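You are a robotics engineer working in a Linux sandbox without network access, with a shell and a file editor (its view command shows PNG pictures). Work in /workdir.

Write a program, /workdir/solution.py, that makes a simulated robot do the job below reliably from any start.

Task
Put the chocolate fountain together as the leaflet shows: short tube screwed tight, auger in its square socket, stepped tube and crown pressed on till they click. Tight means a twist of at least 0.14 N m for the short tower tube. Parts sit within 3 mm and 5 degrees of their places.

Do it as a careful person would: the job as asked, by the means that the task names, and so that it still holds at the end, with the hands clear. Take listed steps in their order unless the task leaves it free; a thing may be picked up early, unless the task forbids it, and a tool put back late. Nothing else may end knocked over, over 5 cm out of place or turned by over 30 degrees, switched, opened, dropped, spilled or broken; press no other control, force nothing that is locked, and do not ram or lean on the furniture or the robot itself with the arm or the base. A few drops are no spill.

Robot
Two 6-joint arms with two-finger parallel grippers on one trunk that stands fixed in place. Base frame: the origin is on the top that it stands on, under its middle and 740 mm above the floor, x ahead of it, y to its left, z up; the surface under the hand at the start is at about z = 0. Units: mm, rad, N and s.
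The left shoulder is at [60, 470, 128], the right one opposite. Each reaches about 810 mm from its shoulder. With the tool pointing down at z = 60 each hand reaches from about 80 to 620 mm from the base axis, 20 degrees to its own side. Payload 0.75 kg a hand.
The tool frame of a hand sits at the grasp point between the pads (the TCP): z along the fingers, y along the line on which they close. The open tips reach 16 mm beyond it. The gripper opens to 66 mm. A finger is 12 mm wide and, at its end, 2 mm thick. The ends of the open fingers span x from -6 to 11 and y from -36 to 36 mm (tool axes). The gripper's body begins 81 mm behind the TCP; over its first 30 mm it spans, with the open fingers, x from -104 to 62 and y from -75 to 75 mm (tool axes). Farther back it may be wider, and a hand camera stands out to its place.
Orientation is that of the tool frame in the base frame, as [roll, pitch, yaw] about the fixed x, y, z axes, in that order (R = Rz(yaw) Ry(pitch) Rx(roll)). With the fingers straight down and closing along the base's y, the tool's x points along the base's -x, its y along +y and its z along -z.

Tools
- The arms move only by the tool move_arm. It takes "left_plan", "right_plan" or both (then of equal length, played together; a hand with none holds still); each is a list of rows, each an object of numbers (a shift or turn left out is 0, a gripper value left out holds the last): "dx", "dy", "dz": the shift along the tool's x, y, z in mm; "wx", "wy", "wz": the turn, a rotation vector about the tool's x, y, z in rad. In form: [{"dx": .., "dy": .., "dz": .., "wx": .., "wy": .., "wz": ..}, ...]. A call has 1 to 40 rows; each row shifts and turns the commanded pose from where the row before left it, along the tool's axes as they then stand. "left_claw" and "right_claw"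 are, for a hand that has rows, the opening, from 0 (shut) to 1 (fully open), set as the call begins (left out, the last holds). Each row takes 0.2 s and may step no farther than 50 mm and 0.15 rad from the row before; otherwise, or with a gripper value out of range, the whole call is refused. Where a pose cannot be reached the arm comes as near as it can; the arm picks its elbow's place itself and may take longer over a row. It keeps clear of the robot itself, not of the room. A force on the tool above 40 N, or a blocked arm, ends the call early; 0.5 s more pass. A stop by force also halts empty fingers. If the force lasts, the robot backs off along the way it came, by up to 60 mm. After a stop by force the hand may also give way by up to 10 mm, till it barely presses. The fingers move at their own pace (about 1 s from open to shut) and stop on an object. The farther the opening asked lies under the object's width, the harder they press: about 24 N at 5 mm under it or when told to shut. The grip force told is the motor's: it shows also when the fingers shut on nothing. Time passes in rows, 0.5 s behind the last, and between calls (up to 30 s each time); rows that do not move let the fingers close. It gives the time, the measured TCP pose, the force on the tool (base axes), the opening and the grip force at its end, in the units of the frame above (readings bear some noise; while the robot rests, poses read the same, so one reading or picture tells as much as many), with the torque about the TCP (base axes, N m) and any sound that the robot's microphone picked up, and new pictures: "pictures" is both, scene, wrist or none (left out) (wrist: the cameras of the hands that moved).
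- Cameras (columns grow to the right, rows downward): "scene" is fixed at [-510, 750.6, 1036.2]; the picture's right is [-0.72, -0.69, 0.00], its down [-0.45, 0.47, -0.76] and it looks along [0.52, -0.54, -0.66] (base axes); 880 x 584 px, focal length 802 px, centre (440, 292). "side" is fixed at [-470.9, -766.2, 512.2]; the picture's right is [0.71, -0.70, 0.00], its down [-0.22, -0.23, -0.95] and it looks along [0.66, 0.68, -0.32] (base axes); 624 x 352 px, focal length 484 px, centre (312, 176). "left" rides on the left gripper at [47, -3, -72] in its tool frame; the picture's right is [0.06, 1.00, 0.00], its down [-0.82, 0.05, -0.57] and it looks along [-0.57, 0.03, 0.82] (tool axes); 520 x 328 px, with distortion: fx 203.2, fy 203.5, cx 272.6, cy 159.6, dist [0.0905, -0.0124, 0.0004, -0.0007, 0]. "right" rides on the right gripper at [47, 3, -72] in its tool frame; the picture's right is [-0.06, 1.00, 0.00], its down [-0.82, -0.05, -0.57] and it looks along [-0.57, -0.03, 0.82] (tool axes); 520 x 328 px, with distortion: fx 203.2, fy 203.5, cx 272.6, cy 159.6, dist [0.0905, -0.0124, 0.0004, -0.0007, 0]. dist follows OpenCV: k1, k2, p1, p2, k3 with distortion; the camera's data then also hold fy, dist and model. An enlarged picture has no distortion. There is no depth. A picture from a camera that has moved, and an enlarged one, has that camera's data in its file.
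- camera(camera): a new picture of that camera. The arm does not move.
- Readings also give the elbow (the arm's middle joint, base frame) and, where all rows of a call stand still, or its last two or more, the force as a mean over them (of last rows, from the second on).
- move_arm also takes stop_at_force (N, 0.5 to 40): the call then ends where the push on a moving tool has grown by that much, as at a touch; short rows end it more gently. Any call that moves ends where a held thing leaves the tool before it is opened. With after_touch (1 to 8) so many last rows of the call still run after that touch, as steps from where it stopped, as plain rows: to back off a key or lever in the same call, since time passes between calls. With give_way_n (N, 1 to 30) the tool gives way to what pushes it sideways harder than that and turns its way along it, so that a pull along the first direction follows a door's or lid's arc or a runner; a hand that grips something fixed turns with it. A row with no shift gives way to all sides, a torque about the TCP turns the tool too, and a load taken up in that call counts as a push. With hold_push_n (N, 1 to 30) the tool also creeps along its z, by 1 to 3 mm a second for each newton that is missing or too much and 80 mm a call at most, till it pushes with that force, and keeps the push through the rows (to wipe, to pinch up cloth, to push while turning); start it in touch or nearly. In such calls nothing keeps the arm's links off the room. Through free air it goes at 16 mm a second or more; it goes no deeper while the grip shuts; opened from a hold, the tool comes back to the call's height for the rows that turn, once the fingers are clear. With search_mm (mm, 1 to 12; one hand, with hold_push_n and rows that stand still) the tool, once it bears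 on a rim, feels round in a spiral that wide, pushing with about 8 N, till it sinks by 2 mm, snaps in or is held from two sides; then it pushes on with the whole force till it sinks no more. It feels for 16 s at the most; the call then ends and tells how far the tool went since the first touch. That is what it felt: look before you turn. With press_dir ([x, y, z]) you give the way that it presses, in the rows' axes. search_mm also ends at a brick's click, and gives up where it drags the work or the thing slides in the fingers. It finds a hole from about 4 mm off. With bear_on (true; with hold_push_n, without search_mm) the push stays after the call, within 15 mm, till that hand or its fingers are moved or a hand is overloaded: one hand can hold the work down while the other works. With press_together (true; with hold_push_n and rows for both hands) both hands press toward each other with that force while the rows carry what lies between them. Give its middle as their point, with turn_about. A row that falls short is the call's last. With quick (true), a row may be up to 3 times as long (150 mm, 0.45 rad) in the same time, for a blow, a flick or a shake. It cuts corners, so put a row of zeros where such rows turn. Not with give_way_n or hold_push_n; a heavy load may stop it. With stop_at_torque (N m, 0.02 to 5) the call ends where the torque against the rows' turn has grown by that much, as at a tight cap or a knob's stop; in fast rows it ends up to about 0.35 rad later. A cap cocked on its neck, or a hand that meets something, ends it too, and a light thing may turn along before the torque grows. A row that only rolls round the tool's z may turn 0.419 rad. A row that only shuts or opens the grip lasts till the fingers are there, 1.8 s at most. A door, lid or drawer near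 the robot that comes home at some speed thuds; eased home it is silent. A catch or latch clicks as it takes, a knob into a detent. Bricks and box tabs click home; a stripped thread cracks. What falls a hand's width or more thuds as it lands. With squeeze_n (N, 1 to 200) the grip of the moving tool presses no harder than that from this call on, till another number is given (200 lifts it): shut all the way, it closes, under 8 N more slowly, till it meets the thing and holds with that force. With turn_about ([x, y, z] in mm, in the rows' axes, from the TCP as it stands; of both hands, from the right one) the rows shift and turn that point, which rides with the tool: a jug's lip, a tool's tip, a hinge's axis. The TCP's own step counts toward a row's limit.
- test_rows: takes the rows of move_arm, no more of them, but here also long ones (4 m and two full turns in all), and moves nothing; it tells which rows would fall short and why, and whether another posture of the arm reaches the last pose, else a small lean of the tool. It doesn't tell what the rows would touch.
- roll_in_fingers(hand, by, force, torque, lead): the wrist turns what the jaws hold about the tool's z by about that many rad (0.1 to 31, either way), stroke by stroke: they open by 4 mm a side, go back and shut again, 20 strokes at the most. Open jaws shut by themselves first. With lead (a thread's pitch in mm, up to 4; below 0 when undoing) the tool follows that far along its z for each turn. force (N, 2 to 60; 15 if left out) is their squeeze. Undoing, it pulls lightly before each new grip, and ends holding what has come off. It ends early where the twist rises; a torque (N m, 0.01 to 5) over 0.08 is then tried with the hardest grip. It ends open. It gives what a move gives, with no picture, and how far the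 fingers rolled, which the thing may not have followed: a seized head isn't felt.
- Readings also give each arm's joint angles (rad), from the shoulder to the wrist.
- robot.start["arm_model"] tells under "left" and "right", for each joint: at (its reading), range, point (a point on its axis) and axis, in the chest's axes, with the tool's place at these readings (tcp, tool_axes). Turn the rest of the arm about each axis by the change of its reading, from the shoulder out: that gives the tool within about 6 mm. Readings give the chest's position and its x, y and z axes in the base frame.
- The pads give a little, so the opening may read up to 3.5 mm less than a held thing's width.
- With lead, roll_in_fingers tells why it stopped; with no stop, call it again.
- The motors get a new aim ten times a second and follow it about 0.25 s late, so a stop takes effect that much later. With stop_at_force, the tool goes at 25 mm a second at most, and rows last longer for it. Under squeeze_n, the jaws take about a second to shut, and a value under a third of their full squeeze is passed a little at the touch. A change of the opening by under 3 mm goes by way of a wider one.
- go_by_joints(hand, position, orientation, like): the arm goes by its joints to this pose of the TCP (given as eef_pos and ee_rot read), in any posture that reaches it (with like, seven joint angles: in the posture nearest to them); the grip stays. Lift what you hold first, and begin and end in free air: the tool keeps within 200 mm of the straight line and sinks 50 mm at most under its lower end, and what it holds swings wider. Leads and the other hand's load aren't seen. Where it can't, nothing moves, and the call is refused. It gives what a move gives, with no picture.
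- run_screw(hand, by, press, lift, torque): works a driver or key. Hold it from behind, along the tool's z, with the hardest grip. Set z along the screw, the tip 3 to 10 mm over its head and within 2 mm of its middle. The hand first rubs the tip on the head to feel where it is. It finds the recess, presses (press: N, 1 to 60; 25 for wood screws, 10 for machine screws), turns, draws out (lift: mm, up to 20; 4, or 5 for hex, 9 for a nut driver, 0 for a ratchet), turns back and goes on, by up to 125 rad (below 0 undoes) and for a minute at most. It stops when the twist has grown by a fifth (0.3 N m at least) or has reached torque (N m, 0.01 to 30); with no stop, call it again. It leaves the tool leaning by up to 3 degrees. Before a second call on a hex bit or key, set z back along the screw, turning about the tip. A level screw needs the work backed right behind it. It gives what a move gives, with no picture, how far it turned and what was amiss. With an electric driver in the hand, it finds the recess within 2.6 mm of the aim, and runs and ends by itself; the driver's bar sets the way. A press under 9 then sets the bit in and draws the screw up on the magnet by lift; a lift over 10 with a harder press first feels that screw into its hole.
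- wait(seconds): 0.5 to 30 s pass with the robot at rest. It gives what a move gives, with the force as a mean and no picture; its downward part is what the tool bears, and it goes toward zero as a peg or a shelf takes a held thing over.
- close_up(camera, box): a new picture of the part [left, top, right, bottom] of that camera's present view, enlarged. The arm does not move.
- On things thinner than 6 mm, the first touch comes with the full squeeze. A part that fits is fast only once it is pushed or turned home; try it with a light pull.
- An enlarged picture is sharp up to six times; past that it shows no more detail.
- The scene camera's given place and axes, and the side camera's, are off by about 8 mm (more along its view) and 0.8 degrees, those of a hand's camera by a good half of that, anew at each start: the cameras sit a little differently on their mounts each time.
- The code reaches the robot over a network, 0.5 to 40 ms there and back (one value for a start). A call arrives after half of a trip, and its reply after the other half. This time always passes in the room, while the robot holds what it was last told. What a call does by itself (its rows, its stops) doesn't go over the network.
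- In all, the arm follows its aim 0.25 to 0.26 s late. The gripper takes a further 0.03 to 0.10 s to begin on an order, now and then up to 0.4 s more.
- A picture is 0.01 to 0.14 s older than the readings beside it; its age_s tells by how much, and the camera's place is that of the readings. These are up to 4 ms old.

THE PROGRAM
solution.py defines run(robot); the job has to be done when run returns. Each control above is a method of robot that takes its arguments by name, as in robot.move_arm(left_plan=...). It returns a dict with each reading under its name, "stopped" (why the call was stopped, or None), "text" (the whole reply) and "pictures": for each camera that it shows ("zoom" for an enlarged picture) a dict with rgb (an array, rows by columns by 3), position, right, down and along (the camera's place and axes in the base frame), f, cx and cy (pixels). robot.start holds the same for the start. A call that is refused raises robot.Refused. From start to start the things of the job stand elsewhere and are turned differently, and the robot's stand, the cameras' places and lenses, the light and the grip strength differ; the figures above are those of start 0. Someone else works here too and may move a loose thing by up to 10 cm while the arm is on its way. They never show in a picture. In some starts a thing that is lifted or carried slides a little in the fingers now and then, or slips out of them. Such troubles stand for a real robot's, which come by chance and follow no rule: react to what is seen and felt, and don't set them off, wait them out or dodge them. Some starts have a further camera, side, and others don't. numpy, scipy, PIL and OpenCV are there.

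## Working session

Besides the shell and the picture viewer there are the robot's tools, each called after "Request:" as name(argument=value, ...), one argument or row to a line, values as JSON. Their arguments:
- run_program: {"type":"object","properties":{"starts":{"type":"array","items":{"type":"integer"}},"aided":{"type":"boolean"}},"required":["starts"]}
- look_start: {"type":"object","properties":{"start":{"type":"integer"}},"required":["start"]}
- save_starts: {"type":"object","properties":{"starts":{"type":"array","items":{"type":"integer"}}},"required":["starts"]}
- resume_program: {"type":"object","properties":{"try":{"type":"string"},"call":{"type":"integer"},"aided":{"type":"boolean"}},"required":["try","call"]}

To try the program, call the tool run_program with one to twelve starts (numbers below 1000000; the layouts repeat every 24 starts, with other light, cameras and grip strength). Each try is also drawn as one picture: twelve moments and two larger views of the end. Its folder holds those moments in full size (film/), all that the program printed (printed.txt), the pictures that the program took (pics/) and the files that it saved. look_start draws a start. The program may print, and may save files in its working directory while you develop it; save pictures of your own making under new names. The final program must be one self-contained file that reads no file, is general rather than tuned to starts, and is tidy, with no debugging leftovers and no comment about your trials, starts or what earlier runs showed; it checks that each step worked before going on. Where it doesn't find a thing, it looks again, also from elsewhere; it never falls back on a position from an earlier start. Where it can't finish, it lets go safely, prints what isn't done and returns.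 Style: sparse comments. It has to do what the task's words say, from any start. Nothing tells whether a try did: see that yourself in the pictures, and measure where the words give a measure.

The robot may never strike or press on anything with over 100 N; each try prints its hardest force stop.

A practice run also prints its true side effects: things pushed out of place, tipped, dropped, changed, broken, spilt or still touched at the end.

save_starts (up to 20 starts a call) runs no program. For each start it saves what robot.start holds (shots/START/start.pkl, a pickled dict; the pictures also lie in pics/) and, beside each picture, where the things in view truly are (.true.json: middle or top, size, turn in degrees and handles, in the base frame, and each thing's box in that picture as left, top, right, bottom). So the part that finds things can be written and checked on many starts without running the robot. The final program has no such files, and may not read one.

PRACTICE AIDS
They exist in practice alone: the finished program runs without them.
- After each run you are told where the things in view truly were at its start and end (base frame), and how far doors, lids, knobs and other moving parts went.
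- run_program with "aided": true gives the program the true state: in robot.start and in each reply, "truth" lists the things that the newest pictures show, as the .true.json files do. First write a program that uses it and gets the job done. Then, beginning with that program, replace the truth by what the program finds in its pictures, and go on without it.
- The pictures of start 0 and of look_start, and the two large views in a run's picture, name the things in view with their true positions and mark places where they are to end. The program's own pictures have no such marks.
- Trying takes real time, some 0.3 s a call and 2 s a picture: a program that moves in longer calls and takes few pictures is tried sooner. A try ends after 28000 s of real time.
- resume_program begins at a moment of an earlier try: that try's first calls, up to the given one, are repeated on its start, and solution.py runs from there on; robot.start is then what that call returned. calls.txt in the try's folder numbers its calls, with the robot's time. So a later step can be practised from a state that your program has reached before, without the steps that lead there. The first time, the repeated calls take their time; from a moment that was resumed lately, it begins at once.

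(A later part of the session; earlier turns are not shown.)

```bash
cd /workdir; ls -la . dev; cat dev/a_geom.py dev/b_vision.py
```

```text
.:
total 36
drwxr-xr-x  7 agent agent 4096 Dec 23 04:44 .
drwxr-xr-x 22 root  root  4096 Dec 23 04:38 ..
drwxr-xr-x  2 agent agent 4096 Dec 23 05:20 dev
drwxr-xr-x  2 agent agent 4096 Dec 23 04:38 pics
drwxr-xr-x  6 agent agent 4096 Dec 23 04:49 runs
drwxr-xr-x 14 agent agent 4096 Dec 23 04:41 shots
-rw-r--r--  1 agent agent 7900 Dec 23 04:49 solution.py
drwxr-xr-x  3 agent agent 4096 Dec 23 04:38 start0

dev:
total 100
drwxr-xr-x 2 agent agent  4096 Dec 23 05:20 .
drwxr-xr-x 7 agent agent  4096 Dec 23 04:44 ..
-rw-r--r-- 1 agent agent  1557 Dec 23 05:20 a_geom.py
-rw-r--r-- 1 agent agent 10738 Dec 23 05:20 b_vision.py
-rw-r--r-- 1 agent agent  6034 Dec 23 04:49 base0.py
-rw-r--r-- 1 agent agent  3974 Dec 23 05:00 cal1.py
-rw-r--r-- 1 agent agent  1424 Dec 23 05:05 cal2.py
-rw-r--r-- 1 agent agent  1073 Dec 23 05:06 cal3.py
-rw-r--r-- 1 agent agent  2656 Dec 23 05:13 cal4.py
-rw-r--r-- 1 agent agent  7754 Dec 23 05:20 d_model.py
-rw-r--r-- 1 agent agent  1154 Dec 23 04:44 e1.py
-rw-r--r-- 1 agent agent  1866 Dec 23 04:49 e2.py
-rw-r--r-- 1 agent agent  1585 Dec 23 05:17 fr1.py
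-rw-r--r-- 1 agent agent   805 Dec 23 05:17 fr2.py
-rw-r--r-- 1 agent agent  2308 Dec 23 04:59 geo1.py
-rw-r--r-- 1 agent agent  2826 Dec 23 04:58 geo2.py
-rw-r--r-- 1 agent agent   818 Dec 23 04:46 mont.py
-rw-r--r-- 1 agent agent  3979 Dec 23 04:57 vis0.py
-rw-r--r-- 1 agent agent  8864 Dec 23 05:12 vis1.py
"""Assembles the chocolate fountain with two arms.

Every part is recognised and measured by fitting its ring edges to the pictures. All those measurements go into
one least-squares model of the parts, the cameras and the arms' joint errors, which the motions are aimed by.
"""
import cv2
import numpy as np
from scipy.linalg import cho_factor, cho_solve
from scipy.ndimage import maximum_filter
from scipy.spatial.transform import Rotation

UP = np.array([0., 0., 1.])
EYE = np.eye(3)
DOWN = np.diag([-1., 1., -1.])
DEG = np.pi / 180
HANDS = ('left', 'right')
RNG = np.random.default_rng(0)


class Trouble(Exception):
    """A step did not work."""


def turn(v):
    return cv2.Rodrigues(np.asarray(v, float))[0]


def rotvec(R):
    return Rotation.from_matrix(R).as_rotvec()


def norm(v):
    return np.linalg.norm(v, axis=-1)


def unit(v):
    return v / (norm(v)[..., None] + 1e-12)


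def skew(v):
    return np.array([[0, -v[2], v[1]], [v[2], 0, -v[0]], [-v[1], v[0], 0.]])


def swing(a, b):
    """The shortest turn that takes direction a to direction b."""
    c = np.cross(a, b)
    return unit(c) * np.arctan2(norm(c), a @ b)


def heading(az):
    return np.array([np.cos(az), np.sin(az), 0.])


def attitude(az, pitch, roll=0.):
    """Tool axes, leaning by pitch from straight down toward the heading az."""
    return turn(UP * az) @ turn([0, -pitch, 0]) @ DOWN @ turn(UP * roll)


def wrap(a, period=2 * np.pi):
    return (a + period / 2) % period - period / 2


def spread(mm, rad):
    return np.diag([mm ** 2] * 3 + [rad ** 2] * 3)


# ---------------------------------------------------------------- pictures and edge fitting

class Picture:
    def __init__(self, data, camera, stop=None):
        self.rgb, self.camera, self.stop = data['rgb'], camera, stop
        self.f = np.array([data['f'], data.get('fy', data['f'])])
        self.c = np.array([data['cx'], data['cy']]) - 0.5
        self.dist = data.get('dist')
        self.h, self.w = self.rgb.shape[:2]
        self.smooth = cv2.GaussianBlur(self.rgb.astype(np.float32), (0, 0), 0.6)
        self.mask = np.zeros((self.h, self.w), bool)
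        self.fields = {}

    def pixel(self, P):
        z = np.maximum(P[..., 2], 1.)
        x, y = P[..., 0] / z, P[..., 1] / z
        if self.dist is not None:
            k1, k2, p1, p2, k3 = self.dist
            r2 = np.minimum(x * x + y * y, 4)
            k = 1 + r2 * (k1 + r2 * (k2 + r2 * k3))
            x, y = x * k + 2 * p1 * x * y + p2 * (r2 + 2 * x * x), y * k + p1 * (r2 + 2 * y * y) + 2 * p2 * x * y
        return np.stack([x, y], -1) * self.f + self.c

    def shows(self, uv):
        ok = (uv[..., 0] > 3) & (uv[..., 0] < self.w - 4) & (uv[..., 1] > 3) & (uv[..., 1] < self.h - 4)
        at = np.round(uv[ok]).astype(int)
        ok[ok] = ~self.mask[at[:, 1], at[:, 0]]
        return ok

    def field(self, blur):
        """Edge direction as a doubled angle, with a strength that saturates."""
        if blur not in self.fields:
            self.fields[blur] = edge_field(self.rgb, blur, self.mask)
        return self.fields[blur]

    def crossings(self, uv, n, reach, most):
        """Offsets and strengths of the edges that cross the normals n at uv."""
        off = np.arange(-reach - 1, reach + 1.01, 0.5)
        along, line = np.stack([-n[:, 1], n[:, 0]], 1), 0
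        for a in (-1.5, 0, 1.5):
            at = ((uv + a * along)[:, None] + n[:, None] * off[None, :, None]).astype(np.float32)
            line = line + cv2.remap(self.smooth, at[..., 0], at[..., 1], cv2.INTER_CUBIC,
                                    borderMode=cv2.BORDER_REPLICATE) / 3
        g = np.sqrt(((line[:, 2:] - line[:, :-2]) ** 2).mean(2))
        lo, m, hi = g[:, :-2], g[:, 1:-1], g[:, 2:]
        w = np.where((m > lo) & (m >= hi), m * m / (m * m + 16) * (0.6 + 0.4 * m / (m + 20)), 0)
        off = off[2:-2] + 0.5 * np.clip(0.5 * (lo - hi) / np.minimum(lo - 2 * m + hi, -1e-6), -.5, .5)
        best = np.argsort(-w, 1)[:, :most]
        return np.take_along_axis(off, best, 1), np.take_along_axis(w, best, 1)


def edge_field(rgb, blur, mask):
    im = cv2.GaussianBlur(rgb.astype(np.float32), (0, 0), blur)
    gx, gy = cv2.Sobel(im, -1, 1, 0) / 8, cv2.Sobel(im, -1, 0, 1) / 8
    xx, yy, xy = (gx * gx).sum(2), (gy * gy).sum(2), (gx * gy).sum(2)
    m = np.sqrt(xx + yy)
    w = np.where(mask, 0, 1 / (m + 12 / blur) / (m + 1e-3)).astype(np.float32)
    return (xx - yy) * w, 2 * xy * w


class Turned:
    """A solid of revolution: its section as (radius, height), the corners that show as rings, the faces that
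    show as outlines."""
    round = True

    def __init__(self, section, rings, sides=()):
        self.section, self.rings, self.sides = np.array(section, float), rings, sides
        self.radius, self.height = self.section.max(0)

    def hides(self, P, eye):
        a, b = self.section, np.roll(self.section, -1, 0)
        far = norm(eye - P)[:, None]
        D = (eye - P) / far
        dr, dz = (b - a).T
        flat = abs(dz) < 1e-3
        dz = np.where(flat, 1e-3, dz)
        r0, r1 = a[:, 0] + dr / dz * (P[:, 2:] - a[:, 1]), dr / dz * D[:, 2:]
        A = (D[:, :2] ** 2).sum(1)[:, None] - r1 ** 2
        B = (P[:, :2] * D[:, :2]).sum(1)[:, None] - r0 * r1
        disc = B * B - A * ((P[:, :2] ** 2).sum(1)[:, None] - r0 ** 2)
        t = (a[:, 1] - P[:, 2:]) / np.where(abs(D[:, 2:]) < 1e-9, 1e-9, D[:, 2:])
        r = np.hypot(P[:, :1] + t * D[:, :1], P[:, 1:2] + t * D[:, 1:2])
        hit = flat & (t > 0.7) & (t < far) & ((r - a[:, 0]) * (r - b[:, 0]) < 0)
        for sign in (-1, 1):
            t = (sign * np.sqrt(np.maximum(disc, 0)) - B) / np.where(abs(A) < 1e-9, 1e-9, A)
            u = (P[:, 2:] + t * D[:, 2:] - a[:, 1]) / dz
            hit |= ~flat & (disc > 0) & (t > 0.7) & (t < far) & (u >= 0) & (u <= 1)
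        return hit.any(1)

    def edges(self, eye, gap):
        """Visible edge points and their tangents."""
        P, T = [np.zeros((0, 3))], [np.zeros((0, 3))]
        for i in self.rings:
            r, z = self.section[i]
            n = int(np.clip(2 * np.pi * r / gap, 16, 200))
            a = (np.arange(n) + 0.37 * i) * 2 * np.pi / n
            P.append(np.stack([r * np.cos(a), r * np.sin(a), z + 0 * a], 1))
            T.append(np.stack([-np.sin(a), np.cos(a), 0 * a], 1))
        for i in self.sides:
            a, b = self.section[i], self.section[i + 1]
            dr, dz = unit(b - a)
            c = (dz * a[0] + dr * (eye[2] - a[1])) / (dz * max(np.hypot(*eye[:2]), 1e-6))
            if abs(c) < 0.97:
                n = int(np.clip(norm(b - a) / gap, 1, 40))
                r, z = (a + np.outer((np.arange(n) + 0.5) / n, b - a)).T
                for sign in (-1, 1):
                    out = heading(np.arctan2(eye[1], eye[0]) + sign * np.arccos(c))
                    P.append(np.outer(r + 0.02, out) + np.outer(z, UP))
                    T.append(np.tile(dr * out + dz * UP, (n, 1)))
        P, T = np.vstack(P), np.vstack(T)
        seen = ~self.hides(P, eye)
        return P[seen], T[seen]


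class Stack:
    """Shapes on one axis, each with the height of its foot."""

    def __init__(self, layers):
        self.layers = layers
        self.round = all(s.round for s, _ in layers)
        self.radius = max(s.radius for s, _ in layers)
        self.height = max(s.height + z for s, z in layers)

    def hides(self, P, eye):
        return np.any([s.hides(P - z * UP, eye - z * UP) for s, z in self.layers], 0)

    def edges(self, eye, gap):
        found = [s.edges(eye - z * UP, gap) for s, z in self.layers]
        P = np.vstack([p + z * UP for (p, _), (_, z) in zip(found, self.layers)])
        seen = ~self.hides(P, eye)
        return P[seen], np.vstack([t for _, t in found])[seen]


def trace(pic, shape, t, R, screens, gap):
    """The shape's visible edges at the pose (t, R) in camera axes: pixels, normals and the normals' Jacobian."""
    depth = max((t + R[:, 2] * shape.height / 2)[2], 50.)
    P, T = shape.edges(-R.T @ t, gap * depth / pic.f[0])
    Q = P @ R.T
    seen = pic.shows(pic.pixel(Q + t)) & ((Q + t)[:, 2] > 10)
    for other, t2, R2 in screens:
        if seen.any():
            seen[seen] = ~other.hides((Q[seen] + t - t2) @ R2, -R2.T @ t2)
    Q, T = Q[seen], T[seen] @ R.T
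    uv = pic.pixel(Q + t)
    D = np.stack([(pic.pixel(Q + t + 0.01 * e) - uv) / 0.01 for e in EYE], 2)
    d = unit((D * T[:, None]).sum(2))
    n = np.stack([d[:, 1], -d[:, 0]], 1)
    G = (D * n[..., None]).sum(1)
    return uv, n, np.c_[G, np.cross(Q, G)]


def best_shifts(pic, uv, n, reach):
    corner = np.floor(uv.min(0)).astype(int)
    at, score = np.round(uv - corner).astype(int), 0
    for field, value in zip(pic.field(2.0), (n[:, 0] ** 2 - n[:, 1] ** 2, 2 * n[:, 0] * n[:, 1])):
        stencil = np.zeros(at.max(0)[::-1] + 1, np.float32)
        np.add.at(stencil, (at[:, 1], at[:, 0]), value / len(uv))
        window = np.pad(field, reach + 1)[corner[1] + 1:, corner[0] + 1:]
        window = window[:stencil.shape[0] + 2 * reach, :stencil.shape[1] + 2 * reach]
        score = score + cv2.matchTemplate(window, stencil, cv2.TM_CCORR)
    i, j = np.nonzero((score == maximum_filter(score, 9)) & (score >= score.max() - 0.3 * abs(score.max())))
    return [np.array([j[k], i[k]]) - reach for k in np.argsort(-score[i, j])[:3]]


def anneal(J, off, w, starts, stiffness, mean, widths):
    """From many starts at once, the pose step that lays the most model edges on picture edges."""
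    X, J, off, w = (a.astype(np.float32) for a in (starts, J, off, w))
    JJ = (J[:, :, None] * J[:, None]).reshape(len(J), -1)
    for k, width in enumerate(widths):
        e = off - (X @ J.T)[..., None]
        p = w * np.exp(-0.5 * (e / width) ** 2)
        pull, hold = (p * p * e).sum(2) / ((p * p).sum(2) + 1e-12), 0.5 * p.max(2)
        score = hold.sum(1) - 0.5 * (((X - mean) @ stiffness) * (X - mean)).sum(1)
        H = (hold @ JJ).reshape(-1, 6, 6) / width ** 2 + stiffness
        g = (hold * pull) @ J / width ** 2 + (mean - X) @ stiffness
        X = (X + np.linalg.solve(H, g[..., None])[..., 0]).astype(np.float32)
        if k % 4 == 3 and len(X) > 8:
            keep = np.argsort(-score)[:len(X) // 2]
            X, score = X[keep], score[keep]
    return X[score.argmax()].astype(float), score.max()


class Fit:
    def __init__(self, t, R, score, uv, J, support):
        self.t, self.R, self.score, self.uv, self.support = t, R, score, uv, support
        self.quality = support.mean()
        self.info = J.T @ (J * support[:, None])


def fit_shape(pic, shape, t0, R0, cov, screens=()):
    """The pose in camera axes at which the shape best matches the picture, near (t0, R0) with covariance cov."""
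    uv, n, J = trace(pic, shape, t0, R0, screens, 4)
    if len(uv) < 20:
        return None
    stiffness, guesses, best = np.linalg.inv(cov), [(np.zeros(6), cov)], None
    doubt = np.sqrt(((J @ cov) * J).sum(1).max())
    if doubt > 3:
        slide = np.linalg.pinv(n, rcond=1e-2) @ J
        gain = cov @ slide.T @ np.linalg.inv(slide @ cov @ slide.T + 2 * np.eye(2))
        guesses = [(gain @ d, cov - gain @ slide @ cov) for d in best_shifts(pic, uv, n, int(min(3 * doubt, 150)))]
    rounds = ((7, 96, np.repeat([2.5, 1.6, 1.1, .8], 4)), (5, 48, np.repeat([1.2, .9, .7], 4)),
              (4, 1, np.repeat([.7, .6], 3)))
    for x, C in guesses:
        for k, (gap, tries, widths) in enumerate(rounds):
            uv, n, J = trace(pic, shape, t0 + x[:3], turn(x[3:]) @ R0, screens, gap)
            if len(uv) < 12:
                break
            reach = (int(np.clip(2.5 * np.sqrt(abs((J @ C) * J).sum(1).max()), 5, 20)), 7, 3)[k]
            off, w = pic.crossings(uv, n, reach, gap)
            if k:
                C = np.linalg.inv(stiffness + J.T @ J / len(J) / 2)
            starts = RNG.multivariate_normal(np.zeros(6), C, tries, method='eigh', check_valid='ignore')
            starts[0] = 0
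            step, score = anneal(J, off, w, starts, stiffness, -x, widths)
            x = x + step
        else:
            if best is None or score > best.score:
                support = (w * np.exp(-0.5 * ((off - (J @ step)[:, None]) / 0.6) ** 2)).max(1)
                best = Fit(t0 + x[:3], turn(x[3:]) @ R0, score, uv + n * (J @ step)[:, None], J, support)
    return best
```

```bash
cd /workdir; cat dev/d_model.py; cat dev/base0.py; cat dev/e2.py; cat dev/mont.py
```

```text
# ---------------------------------------------------------------- the arms' geometry and the model of the scene

class Chain:
    """An arm's kinematics in the base frame."""
    JOINTS = [0, 1, 3, 4, 5, 6]

    def __init__(self, start, hand):
        m = start['arm_model'][hand]
        axes, chest = np.array(start['chest axes']).T, np.array(start['chest position'])
        self.q0, self.limits = np.array(m['at'])[self.JOINTS], np.array(m['range'])[self.JOINTS]
        self.points = np.array(m['point'])[self.JOINTS] @ axes.T + chest
        self.axes = unit(np.array(m['axis'])[self.JOINTS] @ axes.T)
        self.p0 = axes @ m['tcp'] + chest
        self.R0 = Rotation.from_matrix(axes @ np.array(m['tool_axes']).T).as_matrix()
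        self.shoulder = self.points[1]

    def forward(self, q):
        """Tool place and axes, the joints' places, and the Jacobian."""
        R, t, points, axes = EYE, np.zeros(3), np.zeros((6, 3)), np.zeros((6, 3))
        for i in range(6):
            points[i], axes[i] = R @ self.points[i] + t, R @ self.axes[i]
            R = R @ turn(self.axes[i] * (q[i] - self.q0[i]))
            t = points[i] - R @ self.points[i]
        p = R @ self.p0 + t
        return p, R @ self.R0, points, np.vstack([np.cross(axes, p - points).T, axes.T])

    def inverse(self, p, R, q):
        scale = np.array([.005] * 3 + [1.] * 3)
        for _ in range(30):
            p1, R1, _, J = self.forward(q)
            e, J = np.r_[p - p1, cv2.Rodrigues(R @ R1.T)[0][:, 0]] * scale, J * scale[:, None]
            if abs(e).max() < 3e-5:
                return q
            step = np.linalg.solve(J.T @ J + 1e-4 * np.eye(6), J.T @ e)
            q = q + step * min(1, 0.5 / abs(step).max())
        return None

    def allows(self, q, margin=0.06):
        return q is not None and (q > self.limits[:, 0] + margin).all() and (q < self.limits[:, 1] - margin).all()

    def bearing(self, p):
        return np.arctan2(*(p - self.shoulder)[1::-1])

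    def guess(self, p, R):
        """A posture with the elbow up and the wrist bent down, near the pose."""
        side, az = np.sign(self.axes[0, 2]), self.bearing(p - 200 * R[:, 2])
        across = np.cross(UP, heading(az))
        return np.array([side * az, 0, 1.3, 0, 1.1, side * np.arctan2(R[:, 0] @ across, R[:, 1] @ across)])

    def angles(self, reply, hand):
        """The joint readings, with their rounding refined by the tool's position reading."""
        q = np.array(reply[hand + '_joint angles'])[self.JOINTS]
        p, _, _, J = self.forward(q)
        return q + J[:3].T @ np.linalg.solve(J[:3] @ J[:3].T + 300 ** 2 * EYE, reply[hand + '_eef_pos'] - p)


class Frame:
    """A pose, with its Jacobian (speed of the origin, turn rate) over the model's unknowns at index."""

    def __init__(self, p, R, index=(), J=np.zeros((6, 0))):
        self.p, self.R, self.index, self.J = p, R, np.array(index, int), J

    def child(self, p, R, index):
        at = self.R @ p
        J = np.hstack([self.J, np.kron(np.eye(2), self.R)])
        J[:3, :-6] -= skew(at) @ self.J[3:]
        return Frame(self.p + at, self.R @ R, np.r_[self.index, index], J)


class Stop:
    """An arm's reading at rest; its own unknowns take up the encoders' steps."""

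    def __init__(self, hand, q, index=None):
        self.hand, self.q, self.index = hand, q, index


class Body:
    """Something rigid on the table, or in the given hand."""

    def __init__(self, shape, p, R, index, hand=None):
        self.shape, self.p, self.R, self.index, self.hand = shape, p, R, index, hand


class Model:
    def __init__(self, start):
        self.x, self.sigma, self.sightings, self.factor = np.zeros(0), np.zeros(0), [], None
        self.chains = {h: Chain(start, h) for h in HANDS}
        self.errors = {h: self.unknowns([1 * DEG, .5 * DEG, .5 * DEG] + [3 * DEG] * 3 + [8, 8, 3]) for h in HANDS}
        self.cameras = {}
        for name, d in start['pictures'].items():
            p = np.array(d['position'], float)
            R = Rotation.from_matrix(np.array([d['right'], d['down'], d['along']]).T).as_matrix()
            if name in HANDS:
                tool = Rotation.from_euler('xyz', start[name + '_ee_rot']).as_matrix()
                self.cameras[name] = Body(None, tool.T @ (p - start[name + '_eef_pos']), tool.T @ R,
                                          self.unknowns([4, 4, 5] + [.5 * DEG] * 3), name)
            else:
                self.cameras[name] = Body(None, p, R, self.unknowns([10] * 3 + [.8 * DEG] * 3))

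    def unknowns(self, sigma):
        self.x, self.sigma, self.factor = np.r_[self.x, np.zeros(len(sigma))], np.r_[self.sigma, sigma], None
        return np.arange(len(self.x) - len(sigma), len(self.x))

    def body(self, shape, p, R, sigma, hand=None):
        return Body(shape, np.array(p, float), R, self.unknowns(sigma), hand)

    def tool(self, stop):
        index = self.errors[stop.hand]
        q = stop.q + self.x[index[:6]] + (0 if stop.index is None else self.x[stop.index])
        p, R, _, J = self.chains[stop.hand].forward(q)
        frame = Frame(p + self.x[index[6:]], R, index, np.hstack([J, np.eye(6)[:, :3]]))
        if stop.index is not None:
            frame.index, frame.J = np.r_[index, stop.index], np.hstack([frame.J, J])
        return frame

    def local(self, body):
        return body.p + self.x[body.index[:3]], turn(self.x[body.index[3:]]) @ body.R

    def frame(self, body, stops=None):
        parent = self.tool(stops[body.hand]) if body.hand else Frame(np.zeros(3), EYE)
        return parent.child(*self.local(body), body.index)

    def relative(self, camera, body, stops):
        """The body as the camera has it."""
        c, b = self.frame(self.cameras[camera], stops), self.frame(body, stops)
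        J = np.hstack([b.J, -c.J])
        J[:3, len(b.index):] += skew(b.p - c.p) @ c.J[3:]
        index, back = np.unique(np.r_[b.index, c.index], return_inverse=True)
        J = np.kron(np.eye(2), c.R.T) @ J @ np.eye(len(index))[back]
        return Frame(c.R.T @ (b.p - c.p), c.R.T @ b.R, index, J)

    def covariance(self, frame):
        if self.factor is None:
            self.solve(1)
        J = np.zeros((6, len(self.x)))
        J[:, frame.index] = frame.J * self.sigma[frame.index]
        return J @ cho_solve(self.factor, J.T, check_finite=False)

    def misfit(self, sighting):
        camera, body, stops, t, R, weight = sighting
        f = self.relative(camera, body, stops)
        twist = swing(f.R[:, 2], R[:, 2]) if body.shape.round else cv2.Rodrigues(R @ f.R.T)[0][:, 0]
        return np.r_[t - f.p, twist], f

    def add(self, camera, body, stops, fit):
        info = fit.info / (0.3 ** 2 + 0.002 * fit.support.sum())
        ray = np.r_[fit.t * 0.0012, 0, 0, 0]
        weight = info @ np.linalg.inv(np.eye(6) + (spread(0.08, 0.08 * DEG) + np.outer(ray, ray)) @ info)
        self.sightings.append((camera, body, dict(stops), fit.t, fit.R, (weight + weight.T) / 2))
        self.solve()

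    def forget(self, body):
        self.sightings = [s for s in self.sightings if s[1] is not body]
        self.solve()

    def solve(self, rounds=3):
        for k in range(rounds):
            H, g = np.eye(len(self.x)), -self.x / self.sigma
            for s in self.sightings:
                e, f = self.misfit(s)
                fresh = k == 0 and rounds > 1 and s is self.sightings[-1]
                W = s[-1] / (1 if fresh else 1 + e @ s[-1] @ e / 20)
                J = f.J * self.sigma[f.index]
                H[np.ix_(f.index, f.index)] += J.T @ W @ J
                g[f.index] += J.T @ W @ e
            self.factor = cho_factor(H, check_finite=False)
            self.x = self.x + self.sigma * cho_solve(self.factor, g, check_finite=False)

import pickle, time
import numpy as np, cv2
from scipy.spatial.transform import Rotation as Rot
np.set_printoptions(precision=3, suppress=True, linewidth=160)
def rv(v): return Rot.from_rotvec(v).as_matrix()
def vr(R): return Rot.from_matrix(R).as_rotvec()
def rpy(a): return Rot.from_euler('xyz', a).as_matrix()
DOWN = np.diag([-1., 1., -1.])
def Rz(a): return rv([0,0,a])
def Ry(a): return rv([0,a,0])
def proj(c, P):
    P=np.atleast_2d(P)-np.asarray(c['position'])
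    x=P@np.asarray(c['right']); y=P@np.asarray(c['down']); z=P@np.asarray(c['along'])
    x=x/z; y=y/z
    if 'dist' in c:
        k1,k2,p1,p2,k3=c['dist']; r2=x*x+y*y; s=1+k1*r2+k2*r2*r2+k3*r2**3
        x,y=x*s+2*p1*x*y+p2*(r2+2*x*x), y*s+p1*(r2+2*y*y)+2*p2*x*y
    return np.stack([c['cx']+c['f']*x, c['cy']+c.get('fy',c['f'])*y],1), z
LOG=[]
class B:
    def __init__(s, robot):
        s.r=robot; s.last=robot.start; s.cams=dict(robot.start['pictures']); s.n=0
        s.truth={t['name']:t for t in robot.start.get('truth',[])}
        s.cmd={h:s.pose(h) for h in ('left','right')}
    def pose(s,h): return np.array(s.last[h+'_eef_pos'],float), rpy(s.last[h+'_ee_rot'])
    def call(s,name,tag='',**k):
        r=getattr(s.r,name)(**k); s.n+=1
        if 'left_eef_pos' in r or 'right_eef_pos' in r:
            s.last={**s.last,**r}
        for c,p in r.get('pictures',{}).items():
            if c!='zoom': s.cams[c]=p
        for t in r.get('truth',[]): s.truth[t['name']]=t
        LOG.append(dict(n=s.n,name=name,tag=tag,args=k,reply=r,state={a:b for a,b in s.last.items() if a not in('pictures','text','truth')},cmd={h:(s.cmd[h][0].copy(),s.cmd[h][1].copy()) for h in s.cmd}))
        return r
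    def rows(s,h,p,R,step=30,turn=0.1,n=None):
        p0,R0=s.cmd[h]; w=vr(R0.T@R)
        n=n or max(1,int(np.ceil(max(np.linalg.norm(p-p0)/step,np.linalg.norm(w)/turn))))
        out=[]
        for i in range(n):
            d=(R0@rv(w*i/n)).T@(p-p0)/n
            out.append(dict(dx=d[0],dy=d[1],dz=d[2],wx=w[0]/n,wy=w[1]/n,wz=w[2]/n))
        s.cmd[h]=(np.array(p,float),R)
        return [{a:float(b) for a,b in r.items()} for r in out]
    def go(s,h,p,R=None,step=30,turn=0.1,hold=0,claw=None,tag='',quiet=False,**k):
        R=s.cmd[h][1] if R is None else R
        rows=s.rows(h,np.array(p,float),R,step,turn)+[{'dx':0.}]*hold
        if claw is not None: k[h+'_claw']=claw
        while rows:
            r=s.call('move_arm',tag,**{h+'_plan':rows[:40]},**k); rows=rows[40:]
            if r['stopped']: break
        if not quiet: s.show(h,r,tag)
        return r
    def show(s,h,r,tag=''):
        pm,Rm=s.pose(h); p,R=s.cmd[h]
        print(s.n,tag,h,'t',s.last['time_s'],'pos',pm,'err',pm-p,'rot',np.degrees(vr(Rm@R.T)).round(2),'F',s.last[h+'_ft_force'],'T',s.last[h+'_wrist_torque'],'w',s.last[h+'_grip_width'],s.last[h+'_grasp_force'],r['stopped'])
    def zoom(s,cam,P,rad,tag=''):
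        c=s.cams[cam]
        if cam in('left','right'):
            c=dict(c); p,R=s.pose(cam); s0=s.r.start; R0=rpy(s0[cam+'_ee_rot']); c0=s0['pictures'][cam]
            M=R@R0.T
            c['position']=p+M@(c0['position']-np.array(s0[cam+'_eef_pos']))
            for a in('right','down','along'): c[a]=M@c0[a]
        uv,z=proj(c,P); u,v=uv[0]; hh=c['f']*rad/z[0]; H,W=c['rgb'].shape[:2]; hh=max(hh,H/12)
        box=[max(0,u-hh),max(0,v-hh),min(W,u+hh),min(H,v+hh)]
        try: return s.call('close_up',tag,camera=cam,box=[int(round(b)) for b in box])
        except s.r.Refused as e: print('refused',tag,e)
    def save(s): pickle.dump(dict(start=s.r.start,log=LOG),open('log.pkl','wb'))
def ori(az,pitch=0.,roll=0.): return Rz(az)@Ry(-pitch)@DOWN@Rz(roll)
class Kin:
    def __init__(s,start,h):
        m=start['arm_model'][h]; k=[0,1,3,4,5,6]
        C=np.array(start['chest axes']).T; c=np.array(start['chest position'])
        s.q0=np.array(m['at'])[k]; s.lim=np.array(m['range'])[k]
        s.pt=np.array(m['point'])[k]@C.T+c; s.ax=np.array(m['axis'])[k]@C.T; s.ax/=np.linalg.norm(s.ax,axis=1)[:,None]
        s.p0=C@np.array(m['tcp'])+c; s.R0=Rot.from_matrix(C@np.array(m['tool_axes']).T).as_matrix()
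    def fk(s,q):
        R=np.eye(3); t=np.zeros(3); pts=[]; axs=[]
        Rs=Rot.from_rotvec(s.ax*(q-s.q0)[:,None]).as_matrix()
        for i in range(6):
            pts.append(R@s.pt[i]+t); axs.append(R@s.ax[i])
            t=t+R@(s.pt[i]-Rs[i]@s.pt[i]); R=R@Rs[i]
        return R@s.p0+t,R@s.R0,np.array(pts),np.array(axs)
    def ik(s,p,R,q=None):
        q=s.q0.copy() if q is None else np.array(q,float)
        for it in range(60):
            p1,R1,pts,axs=s.fk(q); e=np.r_[(p-p1)/200,vr(R@R1.T)]
            if np.abs(e).max()<1e-4: break
            J=np.vstack([np.cross(axs,p1-pts).T/200,axs.T])
            d=np.linalg.solve(J.T@J+1e-3*np.eye(6),J.T@e); q=q+d*min(1,0.4/np.abs(d).max())
        ok=np.abs(e).max()<2e-3 and (q>s.lim[:,0]+0.03).all() and (q<s.lim[:,1]-0.03).all()
        return q,ok
def qof(st,h): return np.array(st[h+'_joint angles'])[[0,1,3,4,5,6]]
SH={'left':np.array([60,470.]),'right':np.array([60,-470.])}
def azof(h,p): d=np.array(p[:2])-SH[h]; return np.arctan2(d[1],d[0])
def seed(h,p,roll): return np.array([azof(h,p)*(-1 if h=='left' else 1),0,1.2,0,1.0,-roll if h=='left' else roll])
def jgo(b,h,q1,tag='',hold=1,**k):
    K=b.K[h]; q0,_=K.ik(*b.cmd[h],qof(b.last,h))
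    n=1
    while True:
        P=[K.fk(q0+(q1-q0)*i/n)[:2] for i in range(n+1)]
        if max(max(np.linalg.norm(P[i+1][0]-P[i][0])/35,np.linalg.norm(vr(P[i][1].T@P[i+1][1]))/0.13) for i in range(n))<1: break
        n+=1
    rows=sum([b.rows(h,p,R,n=1) for p,R in P[1:]],[])+[{'dx':0.}]*hold
    while rows:
        r=b.call('move_arm',tag,**{h+'_plan':rows[:40]},**k); rows=rows[40:]
        if r['stopped']: break
    b.show(h,r,tag); print('   q',qof(b.last,h),'want',q1)
    return r
def hcam(b,h,p,R):
    s0=b.r.start; R0=rpy(s0[h+'_ee_rot']); c0=s0['pictures'][h]; c=dict(c0); M=R@R0.T
    c['position']=p+M@(c0['position']-np.array(s0[h+'_eef_pos']))
    for a in('right','down','along'): c[a]=M@c0[a]
    return c
def run(robot):
    b=B(robot); b.K={h:Kin(robot.start,h) for h in('left','right')}
    rng=np.random.default_rng(1)
    try:
        T=b.truth; base=np.array(T['fountain base']['centre']); base[2]=95
        def park(h):
            p=np.r_[SH[h]+[250,0],330]; jgo(b,h,b.K[h].ik(p,ori(0,0),seed(h,p,0))[0],'park')
        for h in('left','right'):
            p,R=b.pose(h); b.go(h,[p[0],p[1],max(p[2],280)],ori(0,0)@Ry(0.0) if h=='right' else R); park(h)
        for h in('right','left'):
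            Q=[]
            while len(Q)<30:
                p=np.r_[base[:2]+[rng.uniform(-170,80),rng.uniform(-30,330)*(1 if h=='left' else -1)],rng.uniform(250,420)]
                roll=rng.choice([0,0,0,1.2,-1.2,2.8,-2.8]); pitch=np.radians(rng.uniform(-15,60)); az=azof(h,p)+rng.choice([0,0,rng.uniform(-.5,.5)])
                R=ori(az,pitch,roll); q,ok=b.K[h].ik(p,R,seed(h,p,roll))
                if not ok or q[4]<0.4: continue
                uv,z=proj(hcam(b,h,p,R),base)
                if z[0]>0 and 170<uv[0,0]<380 and 50<uv[0,1]<200: Q.append(q)
            Q.sort(key=lambda q:q[5])
            for q in Q:
                jgo(b,h,q,'cal'); b.call('camera','cal',camera=h); b.zoom(h,base,125,'calz')
            park(h)
            for n,t in T.items():
                c=np.array(t['centre'])
                if 'leaflet' in n or 'stand' in n or 'base' in n or (c[1]>0)!=(h=='left'): continue
                for pitch,back,z in((-20,0,235),(15,110,235)):
                    az=azof(h,c); p=np.r_[c[:2]-back*np.array([np.cos(az),np.sin(az)]),z+(40 if 'auger' in n else 0)]
                    q,ok=b.K[h].ik(p,ori(az,np.radians(pitch)),seed(h,p,0))
                    if not ok: print('no',n,pitch); continue
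                    jgo(b,h,q,n); b.call('camera',n,camera=h); b.zoom(h,c,max(t['size'])*0.7,n+' z')
            park(h)
    finally: b.save()
import sys, cv2, numpy as np
def mont(ims, out, cols=3, w=440, h=None, labels=None):
    h=h or int(w*ims[0].shape[0]/ims[0].shape[1])
    T=[]
    for i,im in enumerate(ims):
        s=min(w/im.shape[1],h/im.shape[0]); t=np.zeros((h,w,3),np.uint8)
        r=cv2.resize(im,None,fx=s,fy=s,interpolation=cv2.INTER_AREA if s<1 else cv2.INTER_CUBIC)[:h,:w]; t[:r.shape[0],:r.shape[1]]=r
        if labels: cv2.putText(t,str(labels[i]),(3,14),0,0.45,(0,255,255),1)
        T.append(t)
    while len(T)%cols: T.append(np.zeros_like(T[0]))
    cv2.imwrite(out,np.vstack([np.hstack(T[i:i+cols]) for i in range(0,len(T),cols)]))
if __name__=='__main__':
    out,cols,w=sys.argv[1],int(sys.argv[2]),int(sys.argv[3])
    mont([cv2.imread(f) for f in sys.argv[4:]],out,cols,w,labels=[f.split('/')[-1][:-4] for f in sys.argv[4:]])
```

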